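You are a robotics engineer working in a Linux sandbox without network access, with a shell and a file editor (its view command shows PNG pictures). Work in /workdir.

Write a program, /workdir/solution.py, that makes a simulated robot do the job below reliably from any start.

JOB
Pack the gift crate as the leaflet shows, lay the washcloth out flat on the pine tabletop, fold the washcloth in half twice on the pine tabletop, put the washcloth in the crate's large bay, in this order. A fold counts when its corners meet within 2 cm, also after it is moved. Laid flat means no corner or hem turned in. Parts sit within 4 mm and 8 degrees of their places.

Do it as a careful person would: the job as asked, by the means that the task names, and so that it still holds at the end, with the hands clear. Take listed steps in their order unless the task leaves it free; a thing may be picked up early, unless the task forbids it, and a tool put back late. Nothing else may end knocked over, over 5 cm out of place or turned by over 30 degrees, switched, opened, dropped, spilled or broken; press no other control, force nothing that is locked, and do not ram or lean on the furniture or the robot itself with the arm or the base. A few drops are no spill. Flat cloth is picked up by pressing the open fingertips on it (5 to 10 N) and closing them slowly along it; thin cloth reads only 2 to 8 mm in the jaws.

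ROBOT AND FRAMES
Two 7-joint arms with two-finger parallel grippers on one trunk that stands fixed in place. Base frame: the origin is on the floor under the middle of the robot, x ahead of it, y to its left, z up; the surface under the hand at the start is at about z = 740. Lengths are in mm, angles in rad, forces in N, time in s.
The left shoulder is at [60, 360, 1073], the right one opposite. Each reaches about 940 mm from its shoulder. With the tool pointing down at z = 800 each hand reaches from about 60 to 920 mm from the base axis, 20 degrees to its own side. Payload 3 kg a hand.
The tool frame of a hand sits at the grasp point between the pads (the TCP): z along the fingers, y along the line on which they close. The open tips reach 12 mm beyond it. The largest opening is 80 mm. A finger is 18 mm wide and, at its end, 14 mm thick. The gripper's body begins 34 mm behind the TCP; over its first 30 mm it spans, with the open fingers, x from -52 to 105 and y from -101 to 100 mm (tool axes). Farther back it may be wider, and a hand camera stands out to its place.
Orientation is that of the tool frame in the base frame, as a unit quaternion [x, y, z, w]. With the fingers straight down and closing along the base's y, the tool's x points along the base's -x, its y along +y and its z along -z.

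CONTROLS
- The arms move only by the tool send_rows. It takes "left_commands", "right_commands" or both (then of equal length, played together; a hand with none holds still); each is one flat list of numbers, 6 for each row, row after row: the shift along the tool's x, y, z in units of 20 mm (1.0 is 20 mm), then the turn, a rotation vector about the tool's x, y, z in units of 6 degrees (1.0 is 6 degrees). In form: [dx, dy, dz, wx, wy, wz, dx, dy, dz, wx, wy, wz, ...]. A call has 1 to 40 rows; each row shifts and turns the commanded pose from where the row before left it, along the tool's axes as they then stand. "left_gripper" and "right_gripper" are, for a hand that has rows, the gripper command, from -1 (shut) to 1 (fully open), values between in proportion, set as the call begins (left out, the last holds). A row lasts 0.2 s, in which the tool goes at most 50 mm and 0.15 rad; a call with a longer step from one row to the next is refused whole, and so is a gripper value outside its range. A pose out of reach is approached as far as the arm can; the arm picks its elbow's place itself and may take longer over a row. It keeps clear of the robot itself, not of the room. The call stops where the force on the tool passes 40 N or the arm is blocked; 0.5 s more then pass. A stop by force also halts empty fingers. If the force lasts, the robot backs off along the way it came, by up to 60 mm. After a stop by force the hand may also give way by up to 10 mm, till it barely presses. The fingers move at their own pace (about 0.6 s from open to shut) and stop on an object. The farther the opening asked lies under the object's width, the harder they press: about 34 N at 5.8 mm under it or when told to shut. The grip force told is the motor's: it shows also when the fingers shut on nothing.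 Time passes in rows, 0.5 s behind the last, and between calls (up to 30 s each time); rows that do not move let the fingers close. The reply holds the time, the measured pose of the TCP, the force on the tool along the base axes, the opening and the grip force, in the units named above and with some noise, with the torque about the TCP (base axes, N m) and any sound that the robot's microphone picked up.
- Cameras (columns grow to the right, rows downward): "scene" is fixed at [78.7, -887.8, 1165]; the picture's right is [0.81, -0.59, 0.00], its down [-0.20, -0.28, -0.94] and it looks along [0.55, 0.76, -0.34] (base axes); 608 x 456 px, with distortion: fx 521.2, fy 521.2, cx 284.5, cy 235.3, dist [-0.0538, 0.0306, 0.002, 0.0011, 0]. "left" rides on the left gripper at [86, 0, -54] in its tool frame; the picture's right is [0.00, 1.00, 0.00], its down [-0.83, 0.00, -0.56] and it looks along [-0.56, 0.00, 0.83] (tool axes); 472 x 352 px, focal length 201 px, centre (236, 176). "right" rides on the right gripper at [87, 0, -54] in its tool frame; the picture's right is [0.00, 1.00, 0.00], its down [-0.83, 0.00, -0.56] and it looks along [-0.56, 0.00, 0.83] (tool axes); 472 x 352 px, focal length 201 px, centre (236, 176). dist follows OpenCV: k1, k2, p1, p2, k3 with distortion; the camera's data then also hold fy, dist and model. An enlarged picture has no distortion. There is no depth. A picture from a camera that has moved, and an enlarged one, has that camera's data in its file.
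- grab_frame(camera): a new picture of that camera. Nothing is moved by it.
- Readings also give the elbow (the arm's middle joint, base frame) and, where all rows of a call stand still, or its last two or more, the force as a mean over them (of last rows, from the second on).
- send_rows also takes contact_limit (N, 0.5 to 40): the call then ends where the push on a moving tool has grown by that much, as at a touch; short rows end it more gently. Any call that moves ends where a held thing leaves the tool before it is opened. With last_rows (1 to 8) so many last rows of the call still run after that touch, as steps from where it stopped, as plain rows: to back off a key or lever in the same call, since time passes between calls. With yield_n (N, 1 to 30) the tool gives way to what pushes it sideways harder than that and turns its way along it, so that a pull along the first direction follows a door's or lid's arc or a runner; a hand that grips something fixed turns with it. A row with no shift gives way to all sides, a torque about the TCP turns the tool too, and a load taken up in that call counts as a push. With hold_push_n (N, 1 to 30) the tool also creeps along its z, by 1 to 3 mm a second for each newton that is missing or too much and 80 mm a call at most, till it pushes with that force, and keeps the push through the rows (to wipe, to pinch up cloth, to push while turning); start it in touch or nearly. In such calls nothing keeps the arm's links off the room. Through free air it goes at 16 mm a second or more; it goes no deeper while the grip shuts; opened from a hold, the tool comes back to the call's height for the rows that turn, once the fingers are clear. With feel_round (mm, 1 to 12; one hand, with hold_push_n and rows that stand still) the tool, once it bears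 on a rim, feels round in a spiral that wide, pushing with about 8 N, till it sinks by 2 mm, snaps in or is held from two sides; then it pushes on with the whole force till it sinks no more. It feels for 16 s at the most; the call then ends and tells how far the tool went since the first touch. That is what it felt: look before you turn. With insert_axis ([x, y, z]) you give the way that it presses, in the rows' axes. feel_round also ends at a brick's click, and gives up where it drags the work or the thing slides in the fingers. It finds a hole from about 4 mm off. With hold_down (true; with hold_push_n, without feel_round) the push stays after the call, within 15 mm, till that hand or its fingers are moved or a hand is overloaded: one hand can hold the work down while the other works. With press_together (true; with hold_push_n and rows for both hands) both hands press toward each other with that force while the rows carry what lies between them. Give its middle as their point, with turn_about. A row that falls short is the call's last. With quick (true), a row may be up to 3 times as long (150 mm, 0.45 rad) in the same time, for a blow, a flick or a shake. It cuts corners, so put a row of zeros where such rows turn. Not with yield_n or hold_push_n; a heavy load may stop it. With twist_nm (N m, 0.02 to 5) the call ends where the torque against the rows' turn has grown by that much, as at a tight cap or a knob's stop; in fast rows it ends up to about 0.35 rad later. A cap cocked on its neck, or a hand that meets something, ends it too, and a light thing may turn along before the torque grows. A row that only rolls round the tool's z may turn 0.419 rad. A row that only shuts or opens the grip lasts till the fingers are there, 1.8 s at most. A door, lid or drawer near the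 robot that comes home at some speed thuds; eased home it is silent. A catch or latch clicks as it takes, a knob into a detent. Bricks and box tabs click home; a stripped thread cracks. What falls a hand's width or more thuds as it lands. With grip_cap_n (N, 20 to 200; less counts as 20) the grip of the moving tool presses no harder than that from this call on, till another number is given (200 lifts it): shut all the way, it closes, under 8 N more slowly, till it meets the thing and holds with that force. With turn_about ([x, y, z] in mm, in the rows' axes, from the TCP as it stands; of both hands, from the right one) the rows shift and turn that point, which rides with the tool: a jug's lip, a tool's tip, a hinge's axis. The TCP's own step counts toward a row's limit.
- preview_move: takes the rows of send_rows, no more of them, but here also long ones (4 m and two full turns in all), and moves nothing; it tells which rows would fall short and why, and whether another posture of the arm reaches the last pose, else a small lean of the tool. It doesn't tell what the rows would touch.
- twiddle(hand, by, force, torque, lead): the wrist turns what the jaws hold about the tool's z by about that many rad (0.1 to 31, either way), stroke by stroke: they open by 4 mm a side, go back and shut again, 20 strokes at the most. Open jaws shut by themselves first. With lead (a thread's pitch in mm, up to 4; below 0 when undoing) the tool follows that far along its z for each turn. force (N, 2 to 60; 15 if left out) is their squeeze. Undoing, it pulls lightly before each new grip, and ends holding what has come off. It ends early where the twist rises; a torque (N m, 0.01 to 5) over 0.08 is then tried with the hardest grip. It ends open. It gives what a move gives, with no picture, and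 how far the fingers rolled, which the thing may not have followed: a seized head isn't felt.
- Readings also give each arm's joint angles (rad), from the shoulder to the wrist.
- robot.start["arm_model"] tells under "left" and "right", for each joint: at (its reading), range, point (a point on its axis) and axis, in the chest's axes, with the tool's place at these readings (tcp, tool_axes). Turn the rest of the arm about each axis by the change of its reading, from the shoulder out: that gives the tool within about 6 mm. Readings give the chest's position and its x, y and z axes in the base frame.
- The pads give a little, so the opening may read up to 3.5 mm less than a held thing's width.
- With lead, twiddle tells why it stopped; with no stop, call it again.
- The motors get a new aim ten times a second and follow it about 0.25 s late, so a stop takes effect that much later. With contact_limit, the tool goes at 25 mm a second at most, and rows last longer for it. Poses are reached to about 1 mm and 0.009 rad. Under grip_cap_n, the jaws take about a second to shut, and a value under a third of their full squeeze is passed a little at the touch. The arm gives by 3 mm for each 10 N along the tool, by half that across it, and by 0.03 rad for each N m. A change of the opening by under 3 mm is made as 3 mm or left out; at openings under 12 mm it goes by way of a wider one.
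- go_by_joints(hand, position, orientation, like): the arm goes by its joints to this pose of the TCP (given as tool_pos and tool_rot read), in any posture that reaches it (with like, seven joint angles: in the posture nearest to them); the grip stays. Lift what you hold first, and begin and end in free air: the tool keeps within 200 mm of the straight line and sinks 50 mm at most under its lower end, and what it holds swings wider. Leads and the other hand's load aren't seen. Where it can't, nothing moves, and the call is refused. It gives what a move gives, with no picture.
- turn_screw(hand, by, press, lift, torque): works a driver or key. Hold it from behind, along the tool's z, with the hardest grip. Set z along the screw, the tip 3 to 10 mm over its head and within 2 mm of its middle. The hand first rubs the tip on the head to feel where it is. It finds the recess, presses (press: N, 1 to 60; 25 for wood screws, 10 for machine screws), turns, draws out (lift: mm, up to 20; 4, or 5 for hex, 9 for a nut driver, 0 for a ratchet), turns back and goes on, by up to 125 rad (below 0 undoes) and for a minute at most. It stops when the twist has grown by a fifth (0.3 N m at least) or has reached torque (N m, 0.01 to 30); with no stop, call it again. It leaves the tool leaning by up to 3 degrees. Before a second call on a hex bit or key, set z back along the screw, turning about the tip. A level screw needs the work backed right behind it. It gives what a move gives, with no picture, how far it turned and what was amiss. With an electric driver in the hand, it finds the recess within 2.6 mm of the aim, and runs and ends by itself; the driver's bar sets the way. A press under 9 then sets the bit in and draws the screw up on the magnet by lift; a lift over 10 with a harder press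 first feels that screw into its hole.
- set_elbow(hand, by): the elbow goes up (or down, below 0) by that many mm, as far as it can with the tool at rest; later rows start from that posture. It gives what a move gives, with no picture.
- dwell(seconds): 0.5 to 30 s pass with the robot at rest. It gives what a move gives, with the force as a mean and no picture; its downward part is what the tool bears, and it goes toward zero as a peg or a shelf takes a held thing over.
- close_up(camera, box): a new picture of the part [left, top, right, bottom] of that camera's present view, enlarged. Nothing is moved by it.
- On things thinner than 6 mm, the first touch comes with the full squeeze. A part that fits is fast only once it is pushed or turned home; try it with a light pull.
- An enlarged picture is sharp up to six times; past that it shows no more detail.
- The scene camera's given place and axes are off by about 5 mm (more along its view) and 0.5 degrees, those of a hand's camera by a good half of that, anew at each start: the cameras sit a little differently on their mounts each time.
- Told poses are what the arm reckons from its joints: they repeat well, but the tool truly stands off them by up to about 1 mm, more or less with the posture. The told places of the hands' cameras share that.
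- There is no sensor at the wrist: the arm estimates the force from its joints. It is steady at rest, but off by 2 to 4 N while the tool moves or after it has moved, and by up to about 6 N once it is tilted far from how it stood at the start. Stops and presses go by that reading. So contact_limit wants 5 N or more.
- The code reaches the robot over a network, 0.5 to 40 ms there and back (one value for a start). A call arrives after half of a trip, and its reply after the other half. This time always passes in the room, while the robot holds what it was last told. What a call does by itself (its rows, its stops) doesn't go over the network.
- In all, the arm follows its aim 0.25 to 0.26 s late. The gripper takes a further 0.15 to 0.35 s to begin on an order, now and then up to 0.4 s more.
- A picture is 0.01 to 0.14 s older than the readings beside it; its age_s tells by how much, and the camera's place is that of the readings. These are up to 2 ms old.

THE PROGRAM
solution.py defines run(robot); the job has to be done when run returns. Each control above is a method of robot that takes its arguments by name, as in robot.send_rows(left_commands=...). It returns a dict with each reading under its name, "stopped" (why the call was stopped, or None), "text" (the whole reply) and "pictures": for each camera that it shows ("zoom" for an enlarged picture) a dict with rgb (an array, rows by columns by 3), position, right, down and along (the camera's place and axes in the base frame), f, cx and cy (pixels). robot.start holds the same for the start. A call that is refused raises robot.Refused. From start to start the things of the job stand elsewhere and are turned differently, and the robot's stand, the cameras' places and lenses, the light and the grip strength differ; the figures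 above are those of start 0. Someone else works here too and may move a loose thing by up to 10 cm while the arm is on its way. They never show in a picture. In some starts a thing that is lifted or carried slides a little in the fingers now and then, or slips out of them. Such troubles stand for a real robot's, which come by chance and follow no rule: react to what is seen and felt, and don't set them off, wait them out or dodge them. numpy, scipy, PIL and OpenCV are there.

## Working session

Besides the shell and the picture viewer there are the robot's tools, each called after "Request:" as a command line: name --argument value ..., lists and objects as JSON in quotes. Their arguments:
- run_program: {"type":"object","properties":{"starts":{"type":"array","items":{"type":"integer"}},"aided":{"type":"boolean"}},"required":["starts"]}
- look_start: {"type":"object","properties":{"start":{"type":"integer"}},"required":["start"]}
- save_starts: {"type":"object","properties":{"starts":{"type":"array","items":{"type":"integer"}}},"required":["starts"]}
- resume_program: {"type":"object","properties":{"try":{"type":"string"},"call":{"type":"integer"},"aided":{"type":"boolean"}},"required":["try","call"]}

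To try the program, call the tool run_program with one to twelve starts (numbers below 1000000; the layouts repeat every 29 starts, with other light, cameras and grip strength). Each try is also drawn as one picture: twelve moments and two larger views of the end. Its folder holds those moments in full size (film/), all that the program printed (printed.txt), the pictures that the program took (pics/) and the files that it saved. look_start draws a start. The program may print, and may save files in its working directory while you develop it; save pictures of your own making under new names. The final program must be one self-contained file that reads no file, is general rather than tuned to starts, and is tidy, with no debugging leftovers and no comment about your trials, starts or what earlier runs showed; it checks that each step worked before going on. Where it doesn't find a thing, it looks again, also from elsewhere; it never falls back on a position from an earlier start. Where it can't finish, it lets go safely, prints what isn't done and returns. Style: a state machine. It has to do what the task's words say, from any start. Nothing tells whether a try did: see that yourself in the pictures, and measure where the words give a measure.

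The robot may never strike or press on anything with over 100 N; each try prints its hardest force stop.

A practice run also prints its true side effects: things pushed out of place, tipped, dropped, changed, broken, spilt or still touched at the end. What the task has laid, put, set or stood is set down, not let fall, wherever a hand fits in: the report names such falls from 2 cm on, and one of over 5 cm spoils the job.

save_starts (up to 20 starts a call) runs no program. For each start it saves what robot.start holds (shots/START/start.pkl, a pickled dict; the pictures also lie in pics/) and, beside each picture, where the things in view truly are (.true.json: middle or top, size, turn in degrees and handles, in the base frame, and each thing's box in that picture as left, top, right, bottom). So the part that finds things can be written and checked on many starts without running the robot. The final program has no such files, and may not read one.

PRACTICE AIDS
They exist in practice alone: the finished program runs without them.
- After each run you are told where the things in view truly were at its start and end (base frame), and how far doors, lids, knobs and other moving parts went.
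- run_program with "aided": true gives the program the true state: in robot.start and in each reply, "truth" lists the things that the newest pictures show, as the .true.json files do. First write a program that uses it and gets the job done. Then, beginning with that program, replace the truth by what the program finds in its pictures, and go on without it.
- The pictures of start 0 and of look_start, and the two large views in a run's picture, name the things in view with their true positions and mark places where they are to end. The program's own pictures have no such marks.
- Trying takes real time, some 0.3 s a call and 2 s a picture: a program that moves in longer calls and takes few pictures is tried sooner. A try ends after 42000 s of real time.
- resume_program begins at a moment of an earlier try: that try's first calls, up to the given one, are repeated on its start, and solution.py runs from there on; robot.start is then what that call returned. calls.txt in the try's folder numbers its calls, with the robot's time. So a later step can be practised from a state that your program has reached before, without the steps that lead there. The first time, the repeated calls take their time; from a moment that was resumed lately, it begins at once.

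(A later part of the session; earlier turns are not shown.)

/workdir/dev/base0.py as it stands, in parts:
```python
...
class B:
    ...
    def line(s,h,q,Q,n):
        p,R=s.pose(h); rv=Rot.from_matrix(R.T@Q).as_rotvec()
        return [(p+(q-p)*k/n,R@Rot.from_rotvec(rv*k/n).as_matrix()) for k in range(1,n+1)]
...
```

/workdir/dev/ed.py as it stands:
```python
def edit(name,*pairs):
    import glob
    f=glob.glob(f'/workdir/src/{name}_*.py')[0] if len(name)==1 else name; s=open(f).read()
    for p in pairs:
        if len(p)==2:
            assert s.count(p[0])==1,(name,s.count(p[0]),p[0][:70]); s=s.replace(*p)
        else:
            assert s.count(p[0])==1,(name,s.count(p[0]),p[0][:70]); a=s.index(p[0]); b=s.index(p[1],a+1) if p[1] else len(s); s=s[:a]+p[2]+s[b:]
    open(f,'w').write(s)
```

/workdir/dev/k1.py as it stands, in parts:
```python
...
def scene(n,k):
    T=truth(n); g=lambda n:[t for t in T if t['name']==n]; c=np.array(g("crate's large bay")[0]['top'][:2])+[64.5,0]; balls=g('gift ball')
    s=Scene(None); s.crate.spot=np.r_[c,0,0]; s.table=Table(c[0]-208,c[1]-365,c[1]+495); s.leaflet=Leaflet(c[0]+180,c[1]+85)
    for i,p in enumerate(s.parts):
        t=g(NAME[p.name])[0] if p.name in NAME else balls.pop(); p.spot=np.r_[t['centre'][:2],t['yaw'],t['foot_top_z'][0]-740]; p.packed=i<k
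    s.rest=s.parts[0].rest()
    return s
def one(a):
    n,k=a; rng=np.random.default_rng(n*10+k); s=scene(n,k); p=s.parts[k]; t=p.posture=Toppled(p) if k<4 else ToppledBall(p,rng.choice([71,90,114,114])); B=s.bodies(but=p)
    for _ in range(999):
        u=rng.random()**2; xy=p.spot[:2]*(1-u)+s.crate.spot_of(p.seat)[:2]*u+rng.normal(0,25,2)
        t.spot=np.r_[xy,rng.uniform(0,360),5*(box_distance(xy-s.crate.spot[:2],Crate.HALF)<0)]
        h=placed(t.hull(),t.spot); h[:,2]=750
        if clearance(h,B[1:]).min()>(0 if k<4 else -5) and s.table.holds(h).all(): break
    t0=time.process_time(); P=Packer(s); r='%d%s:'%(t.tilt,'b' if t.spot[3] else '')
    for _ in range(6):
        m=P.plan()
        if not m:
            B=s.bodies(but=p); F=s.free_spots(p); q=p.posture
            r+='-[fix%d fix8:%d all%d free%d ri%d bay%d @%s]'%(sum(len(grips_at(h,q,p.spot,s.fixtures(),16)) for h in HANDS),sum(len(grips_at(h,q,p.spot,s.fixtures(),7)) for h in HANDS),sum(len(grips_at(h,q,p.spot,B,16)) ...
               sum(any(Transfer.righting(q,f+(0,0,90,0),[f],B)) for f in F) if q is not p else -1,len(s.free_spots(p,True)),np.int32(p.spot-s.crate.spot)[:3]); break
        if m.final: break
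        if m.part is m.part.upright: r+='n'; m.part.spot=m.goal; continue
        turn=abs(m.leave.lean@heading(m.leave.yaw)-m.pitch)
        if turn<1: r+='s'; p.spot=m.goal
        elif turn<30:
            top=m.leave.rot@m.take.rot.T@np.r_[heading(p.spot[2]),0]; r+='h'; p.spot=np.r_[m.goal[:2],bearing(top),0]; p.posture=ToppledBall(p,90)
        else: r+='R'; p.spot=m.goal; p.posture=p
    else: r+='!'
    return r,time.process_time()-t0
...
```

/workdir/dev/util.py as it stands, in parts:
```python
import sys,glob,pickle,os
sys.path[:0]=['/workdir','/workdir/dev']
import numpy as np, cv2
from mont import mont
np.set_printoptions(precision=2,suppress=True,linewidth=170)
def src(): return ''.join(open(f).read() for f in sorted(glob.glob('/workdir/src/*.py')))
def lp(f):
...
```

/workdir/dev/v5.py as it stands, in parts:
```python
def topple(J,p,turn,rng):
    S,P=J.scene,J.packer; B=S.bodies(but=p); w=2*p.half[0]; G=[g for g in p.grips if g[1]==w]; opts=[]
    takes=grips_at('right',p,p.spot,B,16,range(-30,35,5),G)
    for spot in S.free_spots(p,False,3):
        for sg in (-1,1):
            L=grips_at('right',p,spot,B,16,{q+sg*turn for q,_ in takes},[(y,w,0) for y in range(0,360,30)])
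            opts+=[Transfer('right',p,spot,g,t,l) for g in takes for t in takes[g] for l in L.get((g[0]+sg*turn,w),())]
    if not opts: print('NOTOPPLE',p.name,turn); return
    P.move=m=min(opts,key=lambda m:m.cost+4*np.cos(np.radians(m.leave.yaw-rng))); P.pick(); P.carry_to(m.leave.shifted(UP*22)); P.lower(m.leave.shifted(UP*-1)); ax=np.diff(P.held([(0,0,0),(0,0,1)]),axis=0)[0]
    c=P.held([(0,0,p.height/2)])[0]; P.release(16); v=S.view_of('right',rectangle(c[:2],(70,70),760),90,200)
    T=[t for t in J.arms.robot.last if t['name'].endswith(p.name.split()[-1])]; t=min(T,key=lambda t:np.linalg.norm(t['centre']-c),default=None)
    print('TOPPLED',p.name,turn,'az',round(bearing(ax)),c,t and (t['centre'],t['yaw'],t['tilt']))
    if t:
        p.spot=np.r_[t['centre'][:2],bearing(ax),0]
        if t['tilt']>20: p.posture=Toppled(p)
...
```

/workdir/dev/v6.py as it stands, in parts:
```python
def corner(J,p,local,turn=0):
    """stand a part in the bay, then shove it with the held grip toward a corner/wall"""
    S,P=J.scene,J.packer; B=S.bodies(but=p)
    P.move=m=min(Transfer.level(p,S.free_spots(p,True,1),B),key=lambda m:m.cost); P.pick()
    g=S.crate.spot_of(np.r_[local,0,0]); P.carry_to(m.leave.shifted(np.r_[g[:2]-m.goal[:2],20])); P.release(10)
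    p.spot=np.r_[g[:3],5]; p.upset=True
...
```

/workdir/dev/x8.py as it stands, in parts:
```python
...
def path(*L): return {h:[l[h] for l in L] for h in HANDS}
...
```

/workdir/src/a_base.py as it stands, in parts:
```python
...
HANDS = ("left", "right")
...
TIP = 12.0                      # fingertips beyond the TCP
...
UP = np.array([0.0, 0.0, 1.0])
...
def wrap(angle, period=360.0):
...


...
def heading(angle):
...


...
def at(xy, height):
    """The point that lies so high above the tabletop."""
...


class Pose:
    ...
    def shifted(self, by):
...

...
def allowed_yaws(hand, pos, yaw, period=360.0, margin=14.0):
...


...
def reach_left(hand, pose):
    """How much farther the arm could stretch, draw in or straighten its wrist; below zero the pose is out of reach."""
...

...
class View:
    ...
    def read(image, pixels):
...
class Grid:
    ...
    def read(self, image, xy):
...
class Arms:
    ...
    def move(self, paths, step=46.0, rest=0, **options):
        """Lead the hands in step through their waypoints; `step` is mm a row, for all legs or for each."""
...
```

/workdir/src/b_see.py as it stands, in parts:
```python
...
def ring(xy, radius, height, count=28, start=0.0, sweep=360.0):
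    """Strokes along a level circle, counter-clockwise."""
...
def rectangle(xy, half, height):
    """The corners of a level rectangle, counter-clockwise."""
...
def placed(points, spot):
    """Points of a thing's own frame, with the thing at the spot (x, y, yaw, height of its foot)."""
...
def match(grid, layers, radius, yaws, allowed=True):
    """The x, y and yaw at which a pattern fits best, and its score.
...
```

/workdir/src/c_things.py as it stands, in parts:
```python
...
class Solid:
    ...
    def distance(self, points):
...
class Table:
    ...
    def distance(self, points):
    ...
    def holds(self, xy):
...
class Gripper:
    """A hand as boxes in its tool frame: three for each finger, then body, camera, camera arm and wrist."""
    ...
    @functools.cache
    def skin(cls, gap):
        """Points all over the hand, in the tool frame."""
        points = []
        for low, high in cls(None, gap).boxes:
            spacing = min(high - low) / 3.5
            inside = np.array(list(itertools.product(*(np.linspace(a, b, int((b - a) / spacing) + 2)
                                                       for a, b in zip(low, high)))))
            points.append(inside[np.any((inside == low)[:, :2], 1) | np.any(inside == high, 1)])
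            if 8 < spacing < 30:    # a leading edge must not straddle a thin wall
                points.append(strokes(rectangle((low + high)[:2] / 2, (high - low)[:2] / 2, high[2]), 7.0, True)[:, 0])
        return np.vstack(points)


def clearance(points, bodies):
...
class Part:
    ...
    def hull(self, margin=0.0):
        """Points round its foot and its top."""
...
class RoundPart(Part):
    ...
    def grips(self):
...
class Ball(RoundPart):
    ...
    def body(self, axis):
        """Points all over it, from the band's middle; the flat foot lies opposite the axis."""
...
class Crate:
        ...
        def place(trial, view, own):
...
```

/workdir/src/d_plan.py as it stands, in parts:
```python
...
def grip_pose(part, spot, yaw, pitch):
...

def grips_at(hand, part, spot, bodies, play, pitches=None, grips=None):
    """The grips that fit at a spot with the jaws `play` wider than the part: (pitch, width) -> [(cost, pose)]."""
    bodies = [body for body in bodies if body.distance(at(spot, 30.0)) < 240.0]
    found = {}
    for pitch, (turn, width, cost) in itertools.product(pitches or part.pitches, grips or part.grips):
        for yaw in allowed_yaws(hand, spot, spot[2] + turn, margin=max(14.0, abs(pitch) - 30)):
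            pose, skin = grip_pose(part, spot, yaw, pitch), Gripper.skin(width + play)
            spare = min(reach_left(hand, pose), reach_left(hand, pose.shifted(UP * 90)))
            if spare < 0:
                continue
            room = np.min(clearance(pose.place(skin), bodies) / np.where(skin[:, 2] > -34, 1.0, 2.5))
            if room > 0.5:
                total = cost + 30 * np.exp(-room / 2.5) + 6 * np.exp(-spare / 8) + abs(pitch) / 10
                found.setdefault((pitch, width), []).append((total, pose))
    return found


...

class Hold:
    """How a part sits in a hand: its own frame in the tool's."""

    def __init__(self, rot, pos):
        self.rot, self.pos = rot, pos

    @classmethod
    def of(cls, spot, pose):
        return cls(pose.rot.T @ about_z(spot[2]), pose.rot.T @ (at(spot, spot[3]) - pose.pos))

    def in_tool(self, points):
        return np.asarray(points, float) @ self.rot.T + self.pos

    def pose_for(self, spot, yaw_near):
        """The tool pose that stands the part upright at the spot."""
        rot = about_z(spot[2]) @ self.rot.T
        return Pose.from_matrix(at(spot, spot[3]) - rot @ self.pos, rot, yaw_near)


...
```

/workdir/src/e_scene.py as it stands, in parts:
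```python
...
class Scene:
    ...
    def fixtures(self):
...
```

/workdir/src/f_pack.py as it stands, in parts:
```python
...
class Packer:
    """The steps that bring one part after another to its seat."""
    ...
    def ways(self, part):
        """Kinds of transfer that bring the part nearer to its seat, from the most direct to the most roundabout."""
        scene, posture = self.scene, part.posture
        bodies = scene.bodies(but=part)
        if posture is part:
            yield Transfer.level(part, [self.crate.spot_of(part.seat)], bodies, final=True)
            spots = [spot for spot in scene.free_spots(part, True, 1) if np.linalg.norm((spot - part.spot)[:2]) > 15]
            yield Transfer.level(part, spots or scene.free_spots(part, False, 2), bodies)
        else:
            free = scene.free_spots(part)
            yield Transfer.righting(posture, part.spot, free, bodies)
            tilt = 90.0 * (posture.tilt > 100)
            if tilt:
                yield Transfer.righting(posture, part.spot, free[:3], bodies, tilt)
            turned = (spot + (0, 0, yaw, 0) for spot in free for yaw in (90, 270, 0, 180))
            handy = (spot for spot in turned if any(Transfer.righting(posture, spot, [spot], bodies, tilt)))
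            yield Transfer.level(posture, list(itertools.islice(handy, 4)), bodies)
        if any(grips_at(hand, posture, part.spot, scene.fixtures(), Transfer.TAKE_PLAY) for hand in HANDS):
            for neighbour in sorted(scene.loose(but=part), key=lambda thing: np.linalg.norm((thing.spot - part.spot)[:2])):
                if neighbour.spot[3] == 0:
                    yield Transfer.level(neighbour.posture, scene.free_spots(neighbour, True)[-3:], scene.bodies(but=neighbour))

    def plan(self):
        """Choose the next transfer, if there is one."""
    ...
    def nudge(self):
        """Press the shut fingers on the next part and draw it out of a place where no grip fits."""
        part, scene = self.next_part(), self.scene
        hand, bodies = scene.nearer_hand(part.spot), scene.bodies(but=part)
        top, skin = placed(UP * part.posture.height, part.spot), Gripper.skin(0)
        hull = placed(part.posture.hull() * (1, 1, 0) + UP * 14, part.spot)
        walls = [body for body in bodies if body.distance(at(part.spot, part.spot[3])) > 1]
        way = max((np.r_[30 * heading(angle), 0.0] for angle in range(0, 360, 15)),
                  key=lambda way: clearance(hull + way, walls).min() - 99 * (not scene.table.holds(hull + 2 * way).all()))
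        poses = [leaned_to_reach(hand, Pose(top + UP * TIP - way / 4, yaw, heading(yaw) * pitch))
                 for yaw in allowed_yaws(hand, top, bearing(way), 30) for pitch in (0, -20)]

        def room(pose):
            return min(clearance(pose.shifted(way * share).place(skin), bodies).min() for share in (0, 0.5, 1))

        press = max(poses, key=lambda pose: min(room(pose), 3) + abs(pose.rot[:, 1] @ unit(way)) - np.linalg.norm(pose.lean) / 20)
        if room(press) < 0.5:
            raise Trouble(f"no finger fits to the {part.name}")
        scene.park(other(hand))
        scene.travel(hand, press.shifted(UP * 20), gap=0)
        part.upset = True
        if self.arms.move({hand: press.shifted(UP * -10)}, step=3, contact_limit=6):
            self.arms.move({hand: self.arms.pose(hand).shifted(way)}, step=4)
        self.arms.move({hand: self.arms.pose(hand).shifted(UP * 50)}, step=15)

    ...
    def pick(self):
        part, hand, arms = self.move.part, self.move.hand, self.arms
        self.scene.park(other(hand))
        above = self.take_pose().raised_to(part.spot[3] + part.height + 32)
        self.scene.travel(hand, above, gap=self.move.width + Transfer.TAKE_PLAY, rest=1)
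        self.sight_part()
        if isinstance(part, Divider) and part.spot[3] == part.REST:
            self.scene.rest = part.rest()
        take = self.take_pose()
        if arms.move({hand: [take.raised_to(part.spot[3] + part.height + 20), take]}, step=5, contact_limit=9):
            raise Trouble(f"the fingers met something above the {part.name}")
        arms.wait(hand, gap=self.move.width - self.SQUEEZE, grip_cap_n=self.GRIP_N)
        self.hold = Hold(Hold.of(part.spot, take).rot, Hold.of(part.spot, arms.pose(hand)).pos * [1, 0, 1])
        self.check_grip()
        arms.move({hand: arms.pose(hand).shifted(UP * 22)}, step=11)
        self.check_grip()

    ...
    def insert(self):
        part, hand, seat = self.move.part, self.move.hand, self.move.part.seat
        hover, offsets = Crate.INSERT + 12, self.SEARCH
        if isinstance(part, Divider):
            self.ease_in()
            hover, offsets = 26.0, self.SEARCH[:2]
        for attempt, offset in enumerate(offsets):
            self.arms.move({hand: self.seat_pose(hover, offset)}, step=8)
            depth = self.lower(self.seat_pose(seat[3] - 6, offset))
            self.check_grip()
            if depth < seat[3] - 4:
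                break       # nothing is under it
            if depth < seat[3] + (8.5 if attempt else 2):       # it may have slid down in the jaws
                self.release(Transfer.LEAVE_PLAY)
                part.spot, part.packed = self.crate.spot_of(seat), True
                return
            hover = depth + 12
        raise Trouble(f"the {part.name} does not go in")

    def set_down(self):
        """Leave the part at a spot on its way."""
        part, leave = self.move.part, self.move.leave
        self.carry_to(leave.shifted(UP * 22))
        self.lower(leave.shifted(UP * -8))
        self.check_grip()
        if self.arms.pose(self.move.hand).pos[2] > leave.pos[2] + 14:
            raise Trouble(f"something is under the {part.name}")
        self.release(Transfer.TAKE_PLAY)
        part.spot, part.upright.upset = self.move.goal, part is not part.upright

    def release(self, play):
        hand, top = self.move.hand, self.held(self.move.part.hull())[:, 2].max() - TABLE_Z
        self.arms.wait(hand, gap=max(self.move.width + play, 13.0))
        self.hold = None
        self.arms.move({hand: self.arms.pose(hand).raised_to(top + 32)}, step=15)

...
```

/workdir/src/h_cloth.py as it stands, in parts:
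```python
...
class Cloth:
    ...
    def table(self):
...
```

```bash
cd /workdir; cp -r src tmp/src_029; grep -A6 -m2 "^PLAN$" runs/029_start246/printed.txt | cut -c1-170; echo; grep -A6 -m2 "^PLAN$" runs/029_start241/printed.txt | cut -c1-170; echo; grep -nE "~ lip balm" runs/029_start241/printed.txt | tail -22 | cut -c1-80; grep -nE "^(PLAN|[a-z_]+:)" runs/029_start241/printed.txt | cut -c1-90 | tail -16
```

```text
PLAN
  #103 t198.8 R[6] [843.8,-170.4,823.0] y-30.2 l[6.0,1.6] F[-0.7,0.1,1.0] g15.7 
  #104 t201.4 R[11] [844.3,-171.1,803.9] y-30.2 l[6.0,1.5] F[-0.3,0.8,0.8] g0.0 contact_limit=6 STOP stopped in row 10 (right hand): the force on the tool changed by as m
        ~ gift ball [841, -178, 765] y138 t0
  #105 t203.5 R[8] [828.5,-196.6,803.9] y-30.2 l[6.0,1.6] F[-0.8,1.2,0.6] g0.0 
  #106 t204.8 R[4] [829.2,-196.7,853.7] y-30.2 l[6.1,1.4] F[-1.5,0.0,-0.1] g0.0 
  #107 t207.8 R[7] [621.0,-120.3,1079.5] y-0.1 l[-0.3,0.0] F[-0.2,0.8,1.0] g79.5 
--
PLAN
  #124 t236.2 R[6] [843.5,-170.7,822.8] y-30.3 l[5.8,1.5] F[-1.4,-0.5,2.4] g30.5 
  #125 t238.6 R[10] [844.3,-170.6,803.7] y-30.0 l[5.6,1.5] F[0.0,0.3,1.9] g0.0 contact_limit=6 STOP stopped in row 9 (right hand): the force on the tool changed by as muc
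        ~ gift ball [842, -177, 765] y138 t0
  #126 t240.8 R[8] [828.6,-196.2,803.9] y-30.0 l[5.8,1.5] F[-0.8,1.8,1.4] g0.0 
  #127 t242.1 R[4] [828.4,-196.2,854.0] y-30.0 l[5.7,1.4] F[-1.2,-0.5,-0.1] g0.0 
  #128 t244.3 R[7] [620.0,-120.6,1079.3] y0.1 l[0.1,-0.1] F[-0.2,0.3,0.5] g80.1 

PLAN
  #176 t331.6 R[3] [663.8,-101.1,827.5] y45.0 l[0.0,-0.1] F[-0.8,0.3,0.2] g0.0 
  #177 t333.9 R[10] [664.5,-101.1,808.4] y45.0 l[0.0,0.0] F[-0.6,0.6,1.1] g0.0 contact_limit=6 STOP stopped in row 9 (right hand): the force on the tool changed by as muc
  #178 t336.0 R[8] [642.8,-78.9,809.7] y45.0 l[0.2,-0.2] F[-0.9,-0.2,3.8] g0.0 
        ~ gift ball [654, -89, 772] y-36 t8
  #179 t337.3 R[4] [642.6,-80.1,858.3] y45.0 l[0.0,-0.1] F[-0.9,0.4,0.3] g0.0 
        ~ gift ball [657, -93, 771] y-36 t0
--
PLAN
  #201 t372.4 R[3] [662.1,-99.3,828.0] y45.0 l[-0.1,0.2] F[-1.9,-0.4,1.2] g0.0 
  #202 t374.8 R[11] [663.0,-99.3,808.6] y45.0 l[-0.1,0.1] F[-1.6,0.3,0.4] g0.0 contact_limit=6 STOP stopped in row 9 (right hand): the force on the tool changed by as muc
        ~ gift ball [657, -93, 771] y-37 t0
  #203 t376.9 R[8] [640.8,-78.0,808.7] y45.0 l[0.1,0.1] F[-1.1,0.2,2.1] g0.0 
        ~ gift ball [651, -85, 771] y-37 t0
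  #204 t378.3 R[4] [641.0,-78.0,858.6] y45.0 l[0.1,0.1] F[-2.0,1.3,-0.6] g0.0 

116:        ~ lip balm [794, -243, 769] y-160 t0
118:        ~ lip balm [794, -243, 791] y-160 t0
120:        ~ lip balm [784, -17, 824] y-146 t0
124:        ~ lip balm [784, -17, 816] y-146 t0
126:        ~ lip balm [784, -17, 793] y-146 t0
147:        ~ lip balm [784, -18, 793] y-146 t0
202:        ~ lip balm [784, -14, 793] y-147 t0
212:        ~ lip balm [785, -14, 793] y-146 t0
254:        ~ lip balm [786, -14, 793] y-147 t0
261:        ~ lip balm [788, -15, 798] y-147 t6
268:        ~ lip balm [827, -244, 799] y-133 t32
277:        ~ lip balm [827, -244, 798] y-133 t32
288:        ~ lip balm [796, -20, 799] y-137 t34
295:        ~ lip balm [793, -22, 794] y-140 t25
516:        ~ lip balm [794, -22, 794] y-140 t25
50:PLAN divider Divider right -10.0 5.0 180 -> 90 -10 True [686.7 -24.6  90.1   5.5]
82:PLAN soap Soap right 0.0 56.0 -85 -> 0 0 True [783.2 -82.5  89.9  24. ]
109:PLAN lip balm Balm right 10.0 19.4 -15 -> 0 10 True [783.3 -17.2  -0.3  24. ]
130:PLAN bottle Bottle right 20.0 34.0 90 -> 45 20 True [783.1  32.5  -0.5  24. ]
193:PLAN blue ball Ball right -10.0 48.0 180 -> 179 -10 True [722.9 -33.3  -0.6  24. ]
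206:pick: the blue ball is not in the jaws
245:PLAN blue ball ToppledBall right -5 51.0 178 -> 179 -5 False [ 683.7 -331.5  269.3    
284:set_down: something is under the blue ball
332:PLAN
366:PLAN
399:PLAN
433:PLAN
464:PLAN
498:PLAN blue ball Ball right -10.0 48.0 210 -> 193 -10 True [725.6 -29.2  -1.8  24. ]
524:PLAN green ball Ball right 0.0 48.0 -90 -> -47 0 True [724.4 -92.1  -1.7  24. ]
546:PLAN pink ball Ball right -10.0 48.0 90 -> 224 -10 True [728.8  33.6  -1.5  24. ]
```

```bash
cd /workdir && sed -n '193,206p;245,297p' runs/029_start241/printed.txt | grep -vE "~ (crate div|guest|bubble|pine|divider)|close_up|cloth" | cut -c1-150; grep "shows lip" runs/029_start241/printed.txt | tail -2; grep -h "shows lip" runs/029_start24[02457]/printed.txt runs/026*/printed.txt | awk '{printf "%s ", $4}'
```

```text
PLAN blue ball Ball right -10.0 48.0 180 -> 179 -10 True [722.9 -33.3  -0.6  24. ]
  #116 t209.2 R[21] [656.7,-105.2,827.8] y180.3 l[10.1,0.1] F[-2.5,-0.7,0.0] g63.6 
  meas blue ball [ 656.9 -105.5   -0.     5. ] [ 654.9 -105.5   -0.     5. ] 0.9
  shows blue ball 0.99
  #118 t212.1 R[11] [655.0,-105.2,776.6] y180.3 l[10.1,0.1] F[-2.0,-0.3,-0.3] g63.6 contact_limit=9
  #119 t217.7 R[1] [654.8,-105.7,776.3] y180.0 l[10.1,0.1] F[-2.4,-2.2,-1.3] g53.1 grip_cap_n=30
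        ~ lip balm [784, -14, 793] y-147 t0
        ~ gift ball [657, -102, 772] y-46 t0
pick: the blue ball is not in the jaws
PLAN blue ball ToppledBall right -5 51.0 178 -> 179 -5 False [ 683.7 -331.5  269.3    0. ]
  #144 t271.0 R[34] [656.9,-103.5,825.4] y178.4 l[4.9,-0.2] F[-1.8,0.1,0.7] g66.9 
  meas blue ball [ 656.6 -103.8  -91.6    5. ] [ 651.4 -104.1  -91.6    5. ] 0.74
  shows blue ball 1.0
  #146 t273.9 R[11] [652.2,-104.0,773.2] y178.3 l[4.9,-0.2] F[-1.3,0.9,1.6] g66.9 contact_limit=9
  #147 t279.4 R[1] [652.0,-104.0,772.8] y178.7 l[4.8,-0.1] F[-3.1,1.0,1.2] g51.9 grip_cap_n=30
        ~ lip balm [786, -14, 793] y-147 t0
        ~ gift ball [658, -102, 774] y-36 t24
  #148 t280.4 R[2] [651.6,-104.1,793.7] y178.5 l[4.6,-0.3] F[-1.8,0.3,-4.1] g51.6 
        ~ lip balm [788, -15, 798] y-147 t6
        ~ gift ball [658, -102, 795] y-35 t23
  #149 t283.6 R[13] [686.2,-331.9,797.1] y179.8 l[5.0,-0.4] F[-6.4,-0.1,14.7] g51.9 
        ~ lip balm [827, -244, 799] y-133 t32
        ~ gift ball [693, -329, 801] y-35 t16
        ~ gift ball [536, -273, 765] y160 t0
        ~ leaflet [943, -157, 873] y-89 t0
  #150 t284.9 R[13] [686.5,-331.9,793.8] y180.0 l[5.2,-0.3] F[-1.2,0.6,2.2] g52.2 contact_limit=8 STOP stopped in row 4 (right hand): the force on the
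        ~ lip balm [827, -244, 798] y-133 t32
        ~ gift ball [693, -329, 800] y-35 t11
        ~ gift ball [535, -273, 765] y160 t0
        ~ leaflet [944, -157, 873] y-90 t0
DEPTH blue ball 26.0
set_down: something is under the blue ball
  #151 t288.4 R[13] [652.0,-103.2,802.6] y178.1 l[4.9,0.1] F[-1.9,0.2,-4.1] g52.2 
        ~ lip balm [796, -20, 799] y-137 t34
        ~ gift ball [659, -100, 808] y-37 t13
  #152 t291.5 R[13] [652.1,-104.3,769.1] y178.1 l[5.3,-0.1] F[-5.4,0.0,4.5] g52.2 contact_limit=8
        ~ lip balm [793, -22, 794] y-140 t25
        ~ gift ball [659, -102, 774] y-37 t14
  shows lip balm 0.2
  shows lip balm 0.68
0.97 0.5 0.68 0.76 0.5 0.62 1.0 1.0 0.92 0.5 0.54 1.0 0.5 0.64 1.0 1.0 1.0 1.0 0.83 0.5 0.87 1.0 0.5 0.5 1.0 0.92 0.5 0.54 1.0 0.5 0.57 0.72 0.5 0.61 1.0 0.5 0.61 1.0 0.5 0.56 1.0 0.67 0.5 0.6 0.75 0.5 0.86 1.0 0.5 0.57 0.75 0.5 0.63 
```

```bash
cd /workdir; awk '/^PLAN soap/{c++} c==1' runs/029_start244/printed.txt | grep -vE "~ (crate div|gift|bubble|lip|divider)|close_up|cloth" | cut -c1-125 | head -24; grep -E "^(DEPTH soap|PLAN soap)" runs/029_start244/printed.txt | tr '\n' ' '; echo; for d in runs/029* runs/026*; do grep -h "^DEPTH" $d/printed.txt | awk '{printf "%s%d ", substr($2,1,2), $NF}'; echo; done
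```

```text
PLAN soap Soap right 0.0 56.0 -42 -> 0 0 True [ 683.  -132.    90.2   24. ]
  #101 t208.1 R[19] [643.5,-393.2,812.2] y-41.9 l[-0.3,-0.1] F[-1.1,-1.1,-0.8] g72.3 
  meas soap [ 642.8 -393.3   47.8    0. ] [ 642.7 -393.2   49.     0. ] 0.8
  shows soap 1.0
  #103 t210.7 R[9] [643.7,-393.3,774.6] y-40.9 l[0.1,0.2] F[-0.5,0.0,-0.3] g72.3 contact_limit=9
  #104 t211.8 R[1] [643.7,-393.4,774.4] y-40.9 l[0.0,0.1] F[-0.4,-0.0,-0.3] g55.8 grip_cap_n=30
  #105 t213.1 R[3] [643.8,-392.9,797.3] y-41.0 l[-0.1,0.1] F[1.3,-0.9,-0.3] g55.8 
        ~ guest soap [643, -392, 783] y-131 t0
  #106 t216.9 R[15] [683.6,-131.8,830.1] y0.1 l[0.1,0.2] F[0.5,-1.7,-0.3] g55.8 
        ~ guest soap [682, -132, 816] y-90 t0
  crate [554.3 -82.3   0.    0. ] 0.96
  #108 t218.0 R[2] [683.6,-134.1,821.2] y0.1 l[-0.1,-0.1] F[0.7,-0.3,-0.2] g55.8 
        ~ guest soap [682, -134, 807] y-90 t0
  #109 t219.9 R[10] [683.8,-134.0,808.8] y0.2 l[-0.3,0.1] F[0.3,-0.3,-1.1] g55.8 contact_limit=8 STOP stopped in row 7 (right
        ~ guest soap [682, -134, 794] y-90 t0
        ~ pine gift crate [555, -81, 760] y-90 t0
DEPTH soap 34.4
  #110 t220.8 R[2] [682.8,-134.1,821.3] y0.2 l[0.1,-0.2] F[-0.3,0.1,-0.6] g55.8 
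  #111 t222.8 R[10] [683.2,-133.4,809.3] y0.3 l[-0.0,0.2] F[0.2,0.3,0.1] g55.8 contact_limit=8 STOP stopped in row 7 (right h
        ~ guest soap [682, -133, 795] y-90 t0
DEPTH soap 34.9
  #112 t223.7 R[2] [683.4,-135.4,821.1] y-0.2 l[0.5,-0.2] F[-0.3,-0.4,-0.8] g55.8 
        ~ guest soap [682, -135, 807] y-90 t0
  #113 t225.7 R[10] [684.8,-134.3,809.1] y-0.3 l[-0.0,-0.6] F[0.8,0.4,0.4] g55.8 contact_limit=8 STOP stopped in row 7 (right
PLAN soap Soap right 0.0 56.0 -42 -> 0 0 True [ 683.  -132.    90.2   24. ] DEPTH soap 34.4 DEPTH soap 34.9 DEPTH soap 34.7 DEPTH soap 34.8 DEPTH soap 35.1 DEPTH soap 35.1 DEPTH soap 33.7 DEPTH soap 35.2 DEPTH soap 34.9 DEPTH soap 35.2 DEPTH soap 35.0 DEPTH soap 35.1 DEPTH soap 34.9 DEPTH soap 34.5 DEPTH soap 0.2 DEPTH soap 0.0 PLAN soap Soap right 0.0 56.0 -41 -> 0 0 True [ 681.4 -134.2   89.9   24. ] DEPTH soap 34.2 DEPTH soap 35.0 DEPTH soap 23.8 
bo22 di6 so24 li24 bo0 bo42 bo24 bl24 gr24 pi24 
so18 pi4 di6 pi5 so19 so5 so23 li24 bo24 bl24 gr24 pi1 pi19 pi24 
di6 so33 so23 li23 bo24 bl26 bl1 bl1 bl25 gr23 pi24 
di5 so23 li34 li24 bo23 bl24 gr23 pi23 
li17 bl5 di5 so34 so34 so34 so34 so35 so35 so33 so35 so34 so35 so35 so35 so34 so34 so0 so0 so34 so35 so23 bl5 li26 li23 bo23 bl1 bl19 bl24 gr23 pi24 
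bo22 bl9 di5 so23 li34 li34 li34 li34 li23 bo0 bo0 bo42 bo23 bl8 bl24 gr23 pi23 
di6 so23 li23 bo24 
li19 di6 gr6 bo6 so23 li0 li27 li6 li22 bo23 bl23 gr22 pi23 
di6 so23 li23 bo23 bl23 gr23 pi23 
di6 so24 
di6 so24 li24 bo24 bl24 gr24 pi24 
di6 so23 li23 bo24 bl23 gr23 pi23 
di6 so23 li23 bo24 bl23 gr24 pi23 
di6 so24 li23 bo24 bl27 bl27 gr24 pi24 
di6 so23 li24 bo23 bl24 gr23 pi23 
di6 so5 so23 li34 li34 li34 li34 li23 bo23 bl23 
di6 so24 li24 bo23 bl24 gr24 pi23 
di5 so6 so23 li24 bo0 bo0 bo34 bo32 bo33 bo23 bl23 gr24 pi24 
di5 so34 so34 so23 li23 bo23 bl24 gr23 pi23 
di5 so34 so35 so34 so34 so23 li24 bo23 bl23 gr23 pi24 
```

```bash
cd /workdir && cat > tmp/e.py <<'E'
import sys; sys.path.insert(0,'dev')
from ed import edit
edit('c',('''    def skin(cls, gap):
        """Points all over the hand, in the tool frame."""
        points = []
''','''    def skin(cls, gap, stroke=0.0):
        """Points all over the hand, and on the way of its tips as they close by `stroke`, in the tool frame."""
        points = [rectangle((0, 0), (x, (gap - closed) / 2), TIP) for x in (0, 9) for closed in np.arange(stroke, 0, -4.0)]
'''))
edit('d',('''def grips_at(''','''class Hold:''','''Grip = collections.namedtuple("Grip", "cost pose gap")


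def grips_at(hand, part, spot, bodies, plays=(16.0, 7.0), pitches=None, grips=None):
    """The grips that fit at a spot, by pitch and width. The jaws are wider than the part by the first play that fits."""
    bodies = [body for body in bodies if body.distance(at(spot, 30.0)) < 240.0]
    found = {}
    for pitch, (turn, width, cost) in itertools.product(pitches or part.pitches, grips or part.grips):
        for yaw in allowed_yaws(hand, spot, spot[2] + turn, margin=max(14.0, abs(pitch) - 30)):
            pose = grip_pose(part, spot, yaw, pitch)
            spare = min(reach_left(hand, pose), reach_left(hand, pose.shifted(UP * 90)))
            for play in plays if spare >= 0 else ():
                skin = Gripper.skin(width + play, play)
                room = np.min(clearance(pose.place(skin), bodies) / np.where(skin[:, 2] > -34, 1.0, 2.5))
                if room > 0.5:
                    total = cost + 30 * np.exp(-room / 2.5) + 6 * np.exp(-spare / 8) + abs(pitch) / 10 + 1.5 * (plays[0] - play)
                    found.setdefault((pitch, width), []).append(Grip(total, pose, width + play))
                    break
    return found


class Transfer:
    """How one hand takes a part and how it leaves it; the last transfer of a part brings it to its seat."""
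    SEAT_PLAY = 5.0
    HAND_COSTS = {"right": 0.0, "left": 6.0}

    def __init__(self, hand, part, goal, kind, take, leave, final=False):
        self.hand, self.part, self.start, self.goal, self.final = hand, part, part.spot, goal, final
        self.pitch, self.width = kind
        self.take, self.take_gap, self.leave, self.leave_gap = take.pose, take.gap, leave.pose, leave.gap
        self.cost = self.HAND_COSTS[hand] + take.cost + leave.cost + abs(self.take.yaw - self.leave.yaw) / 90

    @classmethod
    def level(cls, part, spots, bodies, final=False):
        """The ways of bringing a part to one of the spots as it stands or lies."""
        snug = {"plays": [cls.SEAT_PLAY]} if final else {}
        for hand in HANDS:
            takes = grips_at(hand, part, part.spot, bodies)
            for spot in spots if takes else ():
                leaves = grips_at(hand, part, spot, bodies, pitches={pitch for pitch, _ in takes}, **snug)
                for kind in takes.keys() & leaves.keys():
                    for take, leave in itertools.product(takes[kind], leaves[kind]):
                        if part is part.upright or abs(wrap(leave.pose.yaw - take.pose.yaw - spot[2] + part.spot[2])) < 1:
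                            yield cls(hand, part, spot, kind, take, leave, final)

    @classmethod
    def righting(cls, toppled, start, spots, bodies, tilt=0.0):
        """The ways of leaving a toppled part at this tilt on one of the spots, by a turn about the jaws' line."""
        part = toppled.upright
        for hand, (turn, width, _) in itertools.product(HANDS, toppled.grips[:2]):
            sense, round_about = (-1 if turn else 1), [(yaw, width, 0.0) for yaw in range(0, 360, 20)]
            takes = grips_at(hand, toppled, start, bodies, grips=[(turn, width, 0.0)])
            turns = [(kind, pitch, short) for kind in takes for pitch in range(-85, 50, 5)
                     if -3 < (short := toppled.tilt - tilt - sense * (pitch - kind[0])) < (3 if tilt else part.steady)]
            for spot in spots if turns else ():
                leaves = grips_at(hand, part, spot, bodies, pitches={pitch for _, pitch, _ in turns}, grips=round_about)
                for kind, pitch, short in turns:
                    for take, leave in itertools.product(takes[kind], leaves.get((pitch, width), ())):
                        yield cls(hand, toppled, spot, kind, take, leave._replace(cost=leave.cost + 8 * abs(short) / part.steady))


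'''))
edit('f',('scene.fixtures(), Transfer.TAKE_PLAY)','scene.fixtures())'),
('gap=self.move.width + Transfer.TAKE_PLAY','gap=self.move.take_gap'),
('''                self.release(Transfer.LEAVE_PLAY)
                part.spot, part.packed''','''                self.release(self.move.leave_gap)
                part.spot, part.packed'''),
('self.release(Transfer.TAKE_PLAY)','self.release(self.move.leave_gap)'),
('self.release(Transfer.LEAVE_PLAY)','self.release(self.move.width + Transfer.SEAT_PLAY)'),
('def release(self, play):','def release(self, gap):'),('max(self.move.width + play, 13.0)','max(gap, 13.0)'),
('''            self.arms.move({hand: self.arms.pose(hand).shifted(way)}, step=4)
''','''            press = self.arms.pose(hand).shifted(UP * -3.5)
            self.arms.move({hand: [press, press.shifted(way)]}, step=4)
'''))
E
python3 tmp/e.py; sed -i 's/B,16,/B,[16],/g; s/P.release(16)/P.release(w+16)/' dev/v4.py dev/v5.py; sed -i 's/P.release(10)/P.release(58)/' dev/v6.py; sed -i 's/s.fixtures(),16)/s.fixtures())/; s/s.fixtures(),7)/s.fixtures())/; s/B,16)/B)/' dev/k1.py
cat > dev/k2.py <<'E'
# offline: a part moved by someone up to 10 cm; is there a plan?
import sys; sys.path.insert(0,'dev')
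from k1 import *
def one(a):
    n,k=a; rng=np.random.default_rng(n*10+k); s=scene(n%29,k); p=s.parts[k]; B=s.bodies(but=p); o=p.spot.copy()
    for _ in range(999):
        p.spot=o+np.r_[heading(rng.uniform(0,360))*rng.uniform(40,100),rng.uniform(-20,20),0]
        h=placed(p.hull() if k==1 else ring((0,0),p.radius,0)[:,0],p.spot); h[:,2]=742
        if clearance(h,B[1:]).min()>8 and s.table.holds(h-15).all(): break
    P=Packer(s); r=''; o=p.spot-s.crate.spot
    for _ in range(6):
        m=P.plan()
        if not m: r+='-%d%s'%(s.crate.spot[0],np.int32(o[:3])); break
        if m.final: r+='.' if m.take_gap-m.width>10 else 't'; break
        r+='b' if m.part is p else 'n'; m.part.spot=m.goal
    else: r+='!'
    return r
if __name__=='__main__':
    from multiprocessing import Pool
    for k in range(1,7): print(k,*Pool(2).map(one,[(n,k) for n in range(87)]),flush=True)
E
time OMP_NUM_THREADS=1 timeout 570 python3 dev/k2.py
```

```text
1 nnnnb. b. . . t . . . b. . . . b. . b. b. . . . b. . b. . . . . b. b. . . . . . . . . . b. . . n. b. . b. b. . . . n. t b. . b. . b. b. nnnnb. . b. b. t . . . . . . . t . n. . b. b. . . b. . b. b. . n. . . b. b. .
2 . . . . . . . . t . . . . . t . . . . . . . . . . b. . . . . . . . . . . . . . . . . . . . . . . . . . . . . b. . . . . . . . . . . . . . . . . . . . . . . . . . . . . b. . . .
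3 . . . . . . . . . . . . . . . b. . . . . . . . . . b. . . . . . . . . . . . . . . . . . . b. . . . . . . . . . b. . . . . . . . . . . . . . . . . . . b. . . . . . . . . . . . . .
4 . . . . . . . . . . . . . . . . . . . . . . . . . . . . . . . . . . . . . . . . . . . . . . . . . . . . . . . . . . . . . . . . . . . . . . . . . . . . . . . . . . . . . . .
5 . . . . . . . . . . . . . . . . . . . . . . . . . . . . . . . . . . . . . . . . . . . . . . . . . . . . . . . . . . . . . . . . . . . . . . . . . . . . . . . . . . . . . . .
6 . . . . . . . . . . . . . . b. . . . . . . b. . . . . . . . . . . . . . . . . . . . . . b. . . . . . . b. . . . . . . . . . . . . . . . . . . . . . b. b. . . . . . b. . . . . . . .
real	5m19.497s
user	10m14.655s
sys	0m0.481s
```

```bash
cd /workdir; python3 - <<'E'
import glob,re
for f in sorted(glob.glob('runs/0[12]*/printed.txt')):
    r=f[5:8]
    if r<'019' or r in('025','021','022'): continue
    part=None; L=open(f).read().split('\n')
    for i,l in enumerate(L):
        if l.startswith('PLAN '): part=l.split()[1]
        if re.match(r'[a-z_]+:',l) and ('left the tool' in l or 'not in the jaws' in l) and (part=='divider' or (part is None)):
            nxt=[x.strip() for x in L[i-3:i+60] if '~ crate divider' in x]
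            prv=[x.strip() for x in L[:i-3] if '~ crate divider' in x]
            print(f[5:17],l[:60],'|',prv[:1],nxt[:3], [x for x in L if x.startswith(('Not done','The job'))][0][:25] if any(x.startswith(('Not done','The job')) for x in L) else '')
E
```

```text
019_start102 pick: the divider is not in the jaws | ['~ crate divider [701, -71, 771] y-6 t0'] [] Not done: pack the crate,
019_start102 pick: the divider is not in the jaws | ['~ crate divider [701, -71, 771] y-6 t0'] [] Not done: pack the crate,
019_start102 pick: the divider is not in the jaws | ['~ crate divider [701, -71, 771] y-6 t0'] [] Not done: pack the crate,
019_start102 pick: the divider is not in the jaws | ['~ crate divider [701, -71, 771] y-6 t0'] [] Not done: pack the crate,
019_start102 pick: the divider is not in the jaws | ['~ crate divider [701, -71, 771] y-6 t0'] [] Not done: pack the crate,
019_start102 pick: the divider is not in the jaws | ['~ crate divider [701, -71, 771] y-6 t0'] [] Not done: pack the crate,
019_start102 pick: the divider is not in the jaws | ['~ crate divider [701, -71, 771] y-6 t0'] [] Not done: pack the crate,
019_start102 pick: the divider is not in the jaws | ['~ crate divider [701, -71, 771] y-6 t0'] [] Not done: pack the crate,
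019_start102 pick: the divider is not in the jaws | ['~ crate divider [701, -71, 771] y-6 t0'] [] Not done: pack the crate,
019_start102 pick: the divider is not in the jaws | ['~ crate divider [701, -71, 771] y-6 t0'] [] Not done: pack the crate,
019_start102 pick: the divider is not in the jaws | ['~ crate divider [701, -71, 771] y-6 t0'] [] Not done: pack the crate,
019_start102 pick: the divider is not in the jaws | ['~ crate divider [701, -71, 771] y-6 t0'] [] Not done: pack the crate,
019_start102 pick: the divider is not in the jaws | ['~ crate divider [701, -71, 771] y-6 t0'] [] Not done: pack the crate,
019_start58/ carry: the right hand was stopped on its way: stopped in row | [] ['~ crate divider [554, -239, 771] y-4 t0', '~ crate divider [554, -239, 771] y-3 t0', '~ crate divider [554, -239, 778] y-3 t0'] Not done: pack the crate,
019_start58/ carry: the right hand was stopped on its way: stopped in row | ['~ crate divider [554, -239, 771] y-4 t0'] ['~ crate divider [652, -44, 804] y-90 t2'] Not done: pack the crate,
019_start58/ pick: the divider is not in the jaws | ['~ crate divider [554, -239, 771] y-4 t0'] [] Not done: pack the crate,
019_start58/ pick: the divider is not in the jaws | ['~ crate divider [554, -239, 771] y-4 t0'] [] Not done: pack the crate,
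019_start58/ pick: the divider is not in the jaws | ['~ crate divider [554, -239, 771] y-4 t0'] [] Not done: pack the crate,
019_start58/ pick: the divider is not in the jaws | ['~ crate divider [554, -239, 771] y-4 t0'] [] Not done: pack the crate,
019_start58/ pick: the divider is not in the jaws | ['~ crate divider [554, -239, 771] y-4 t0'] [] Not done: pack the crate,
019_start58/ pick: the divider is not in the jaws | ['~ crate divider [554, -239, 771] y-4 t0'] [] Not done: pack the crate,
019_start58/ pick: the divider is not in the jaws | ['~ crate divider [554, -239, 771] y-4 t0'] [] Not done: pack the crate,
019_start58/ pick: the divider is not in the jaws | ['~ crate divider [554, -239, 771] y-4 t0'] [] Not done: pack the crate,
019_start58/ pick: the divider is not in the jaws | ['~ crate divider [554, -239, 771] y-4 t0'] [] Not done: pack the crate,
019_start58/ pick: the divider is not in the jaws | ['~ crate divider [554, -239, 771] y-4 t0'] [] Not done: pack the crate,
019_start58/ pick: the divider is not in the jaws | ['~ crate divider [554, -239, 771] y-4 t0'] [] Not done: pack the crate,
020_start122 carry: the right hand was stopped on its way: stopped in row | ['~ crate divider [589, -225, 793] y2 t0'] ['~ crate divider [604, -221, 771] y1 t0', '~ crate divider [604, -221, 793] y1 t0', '~ crate divider [702, -50, 822] y90 t0'] Not done: pack the crate,
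```

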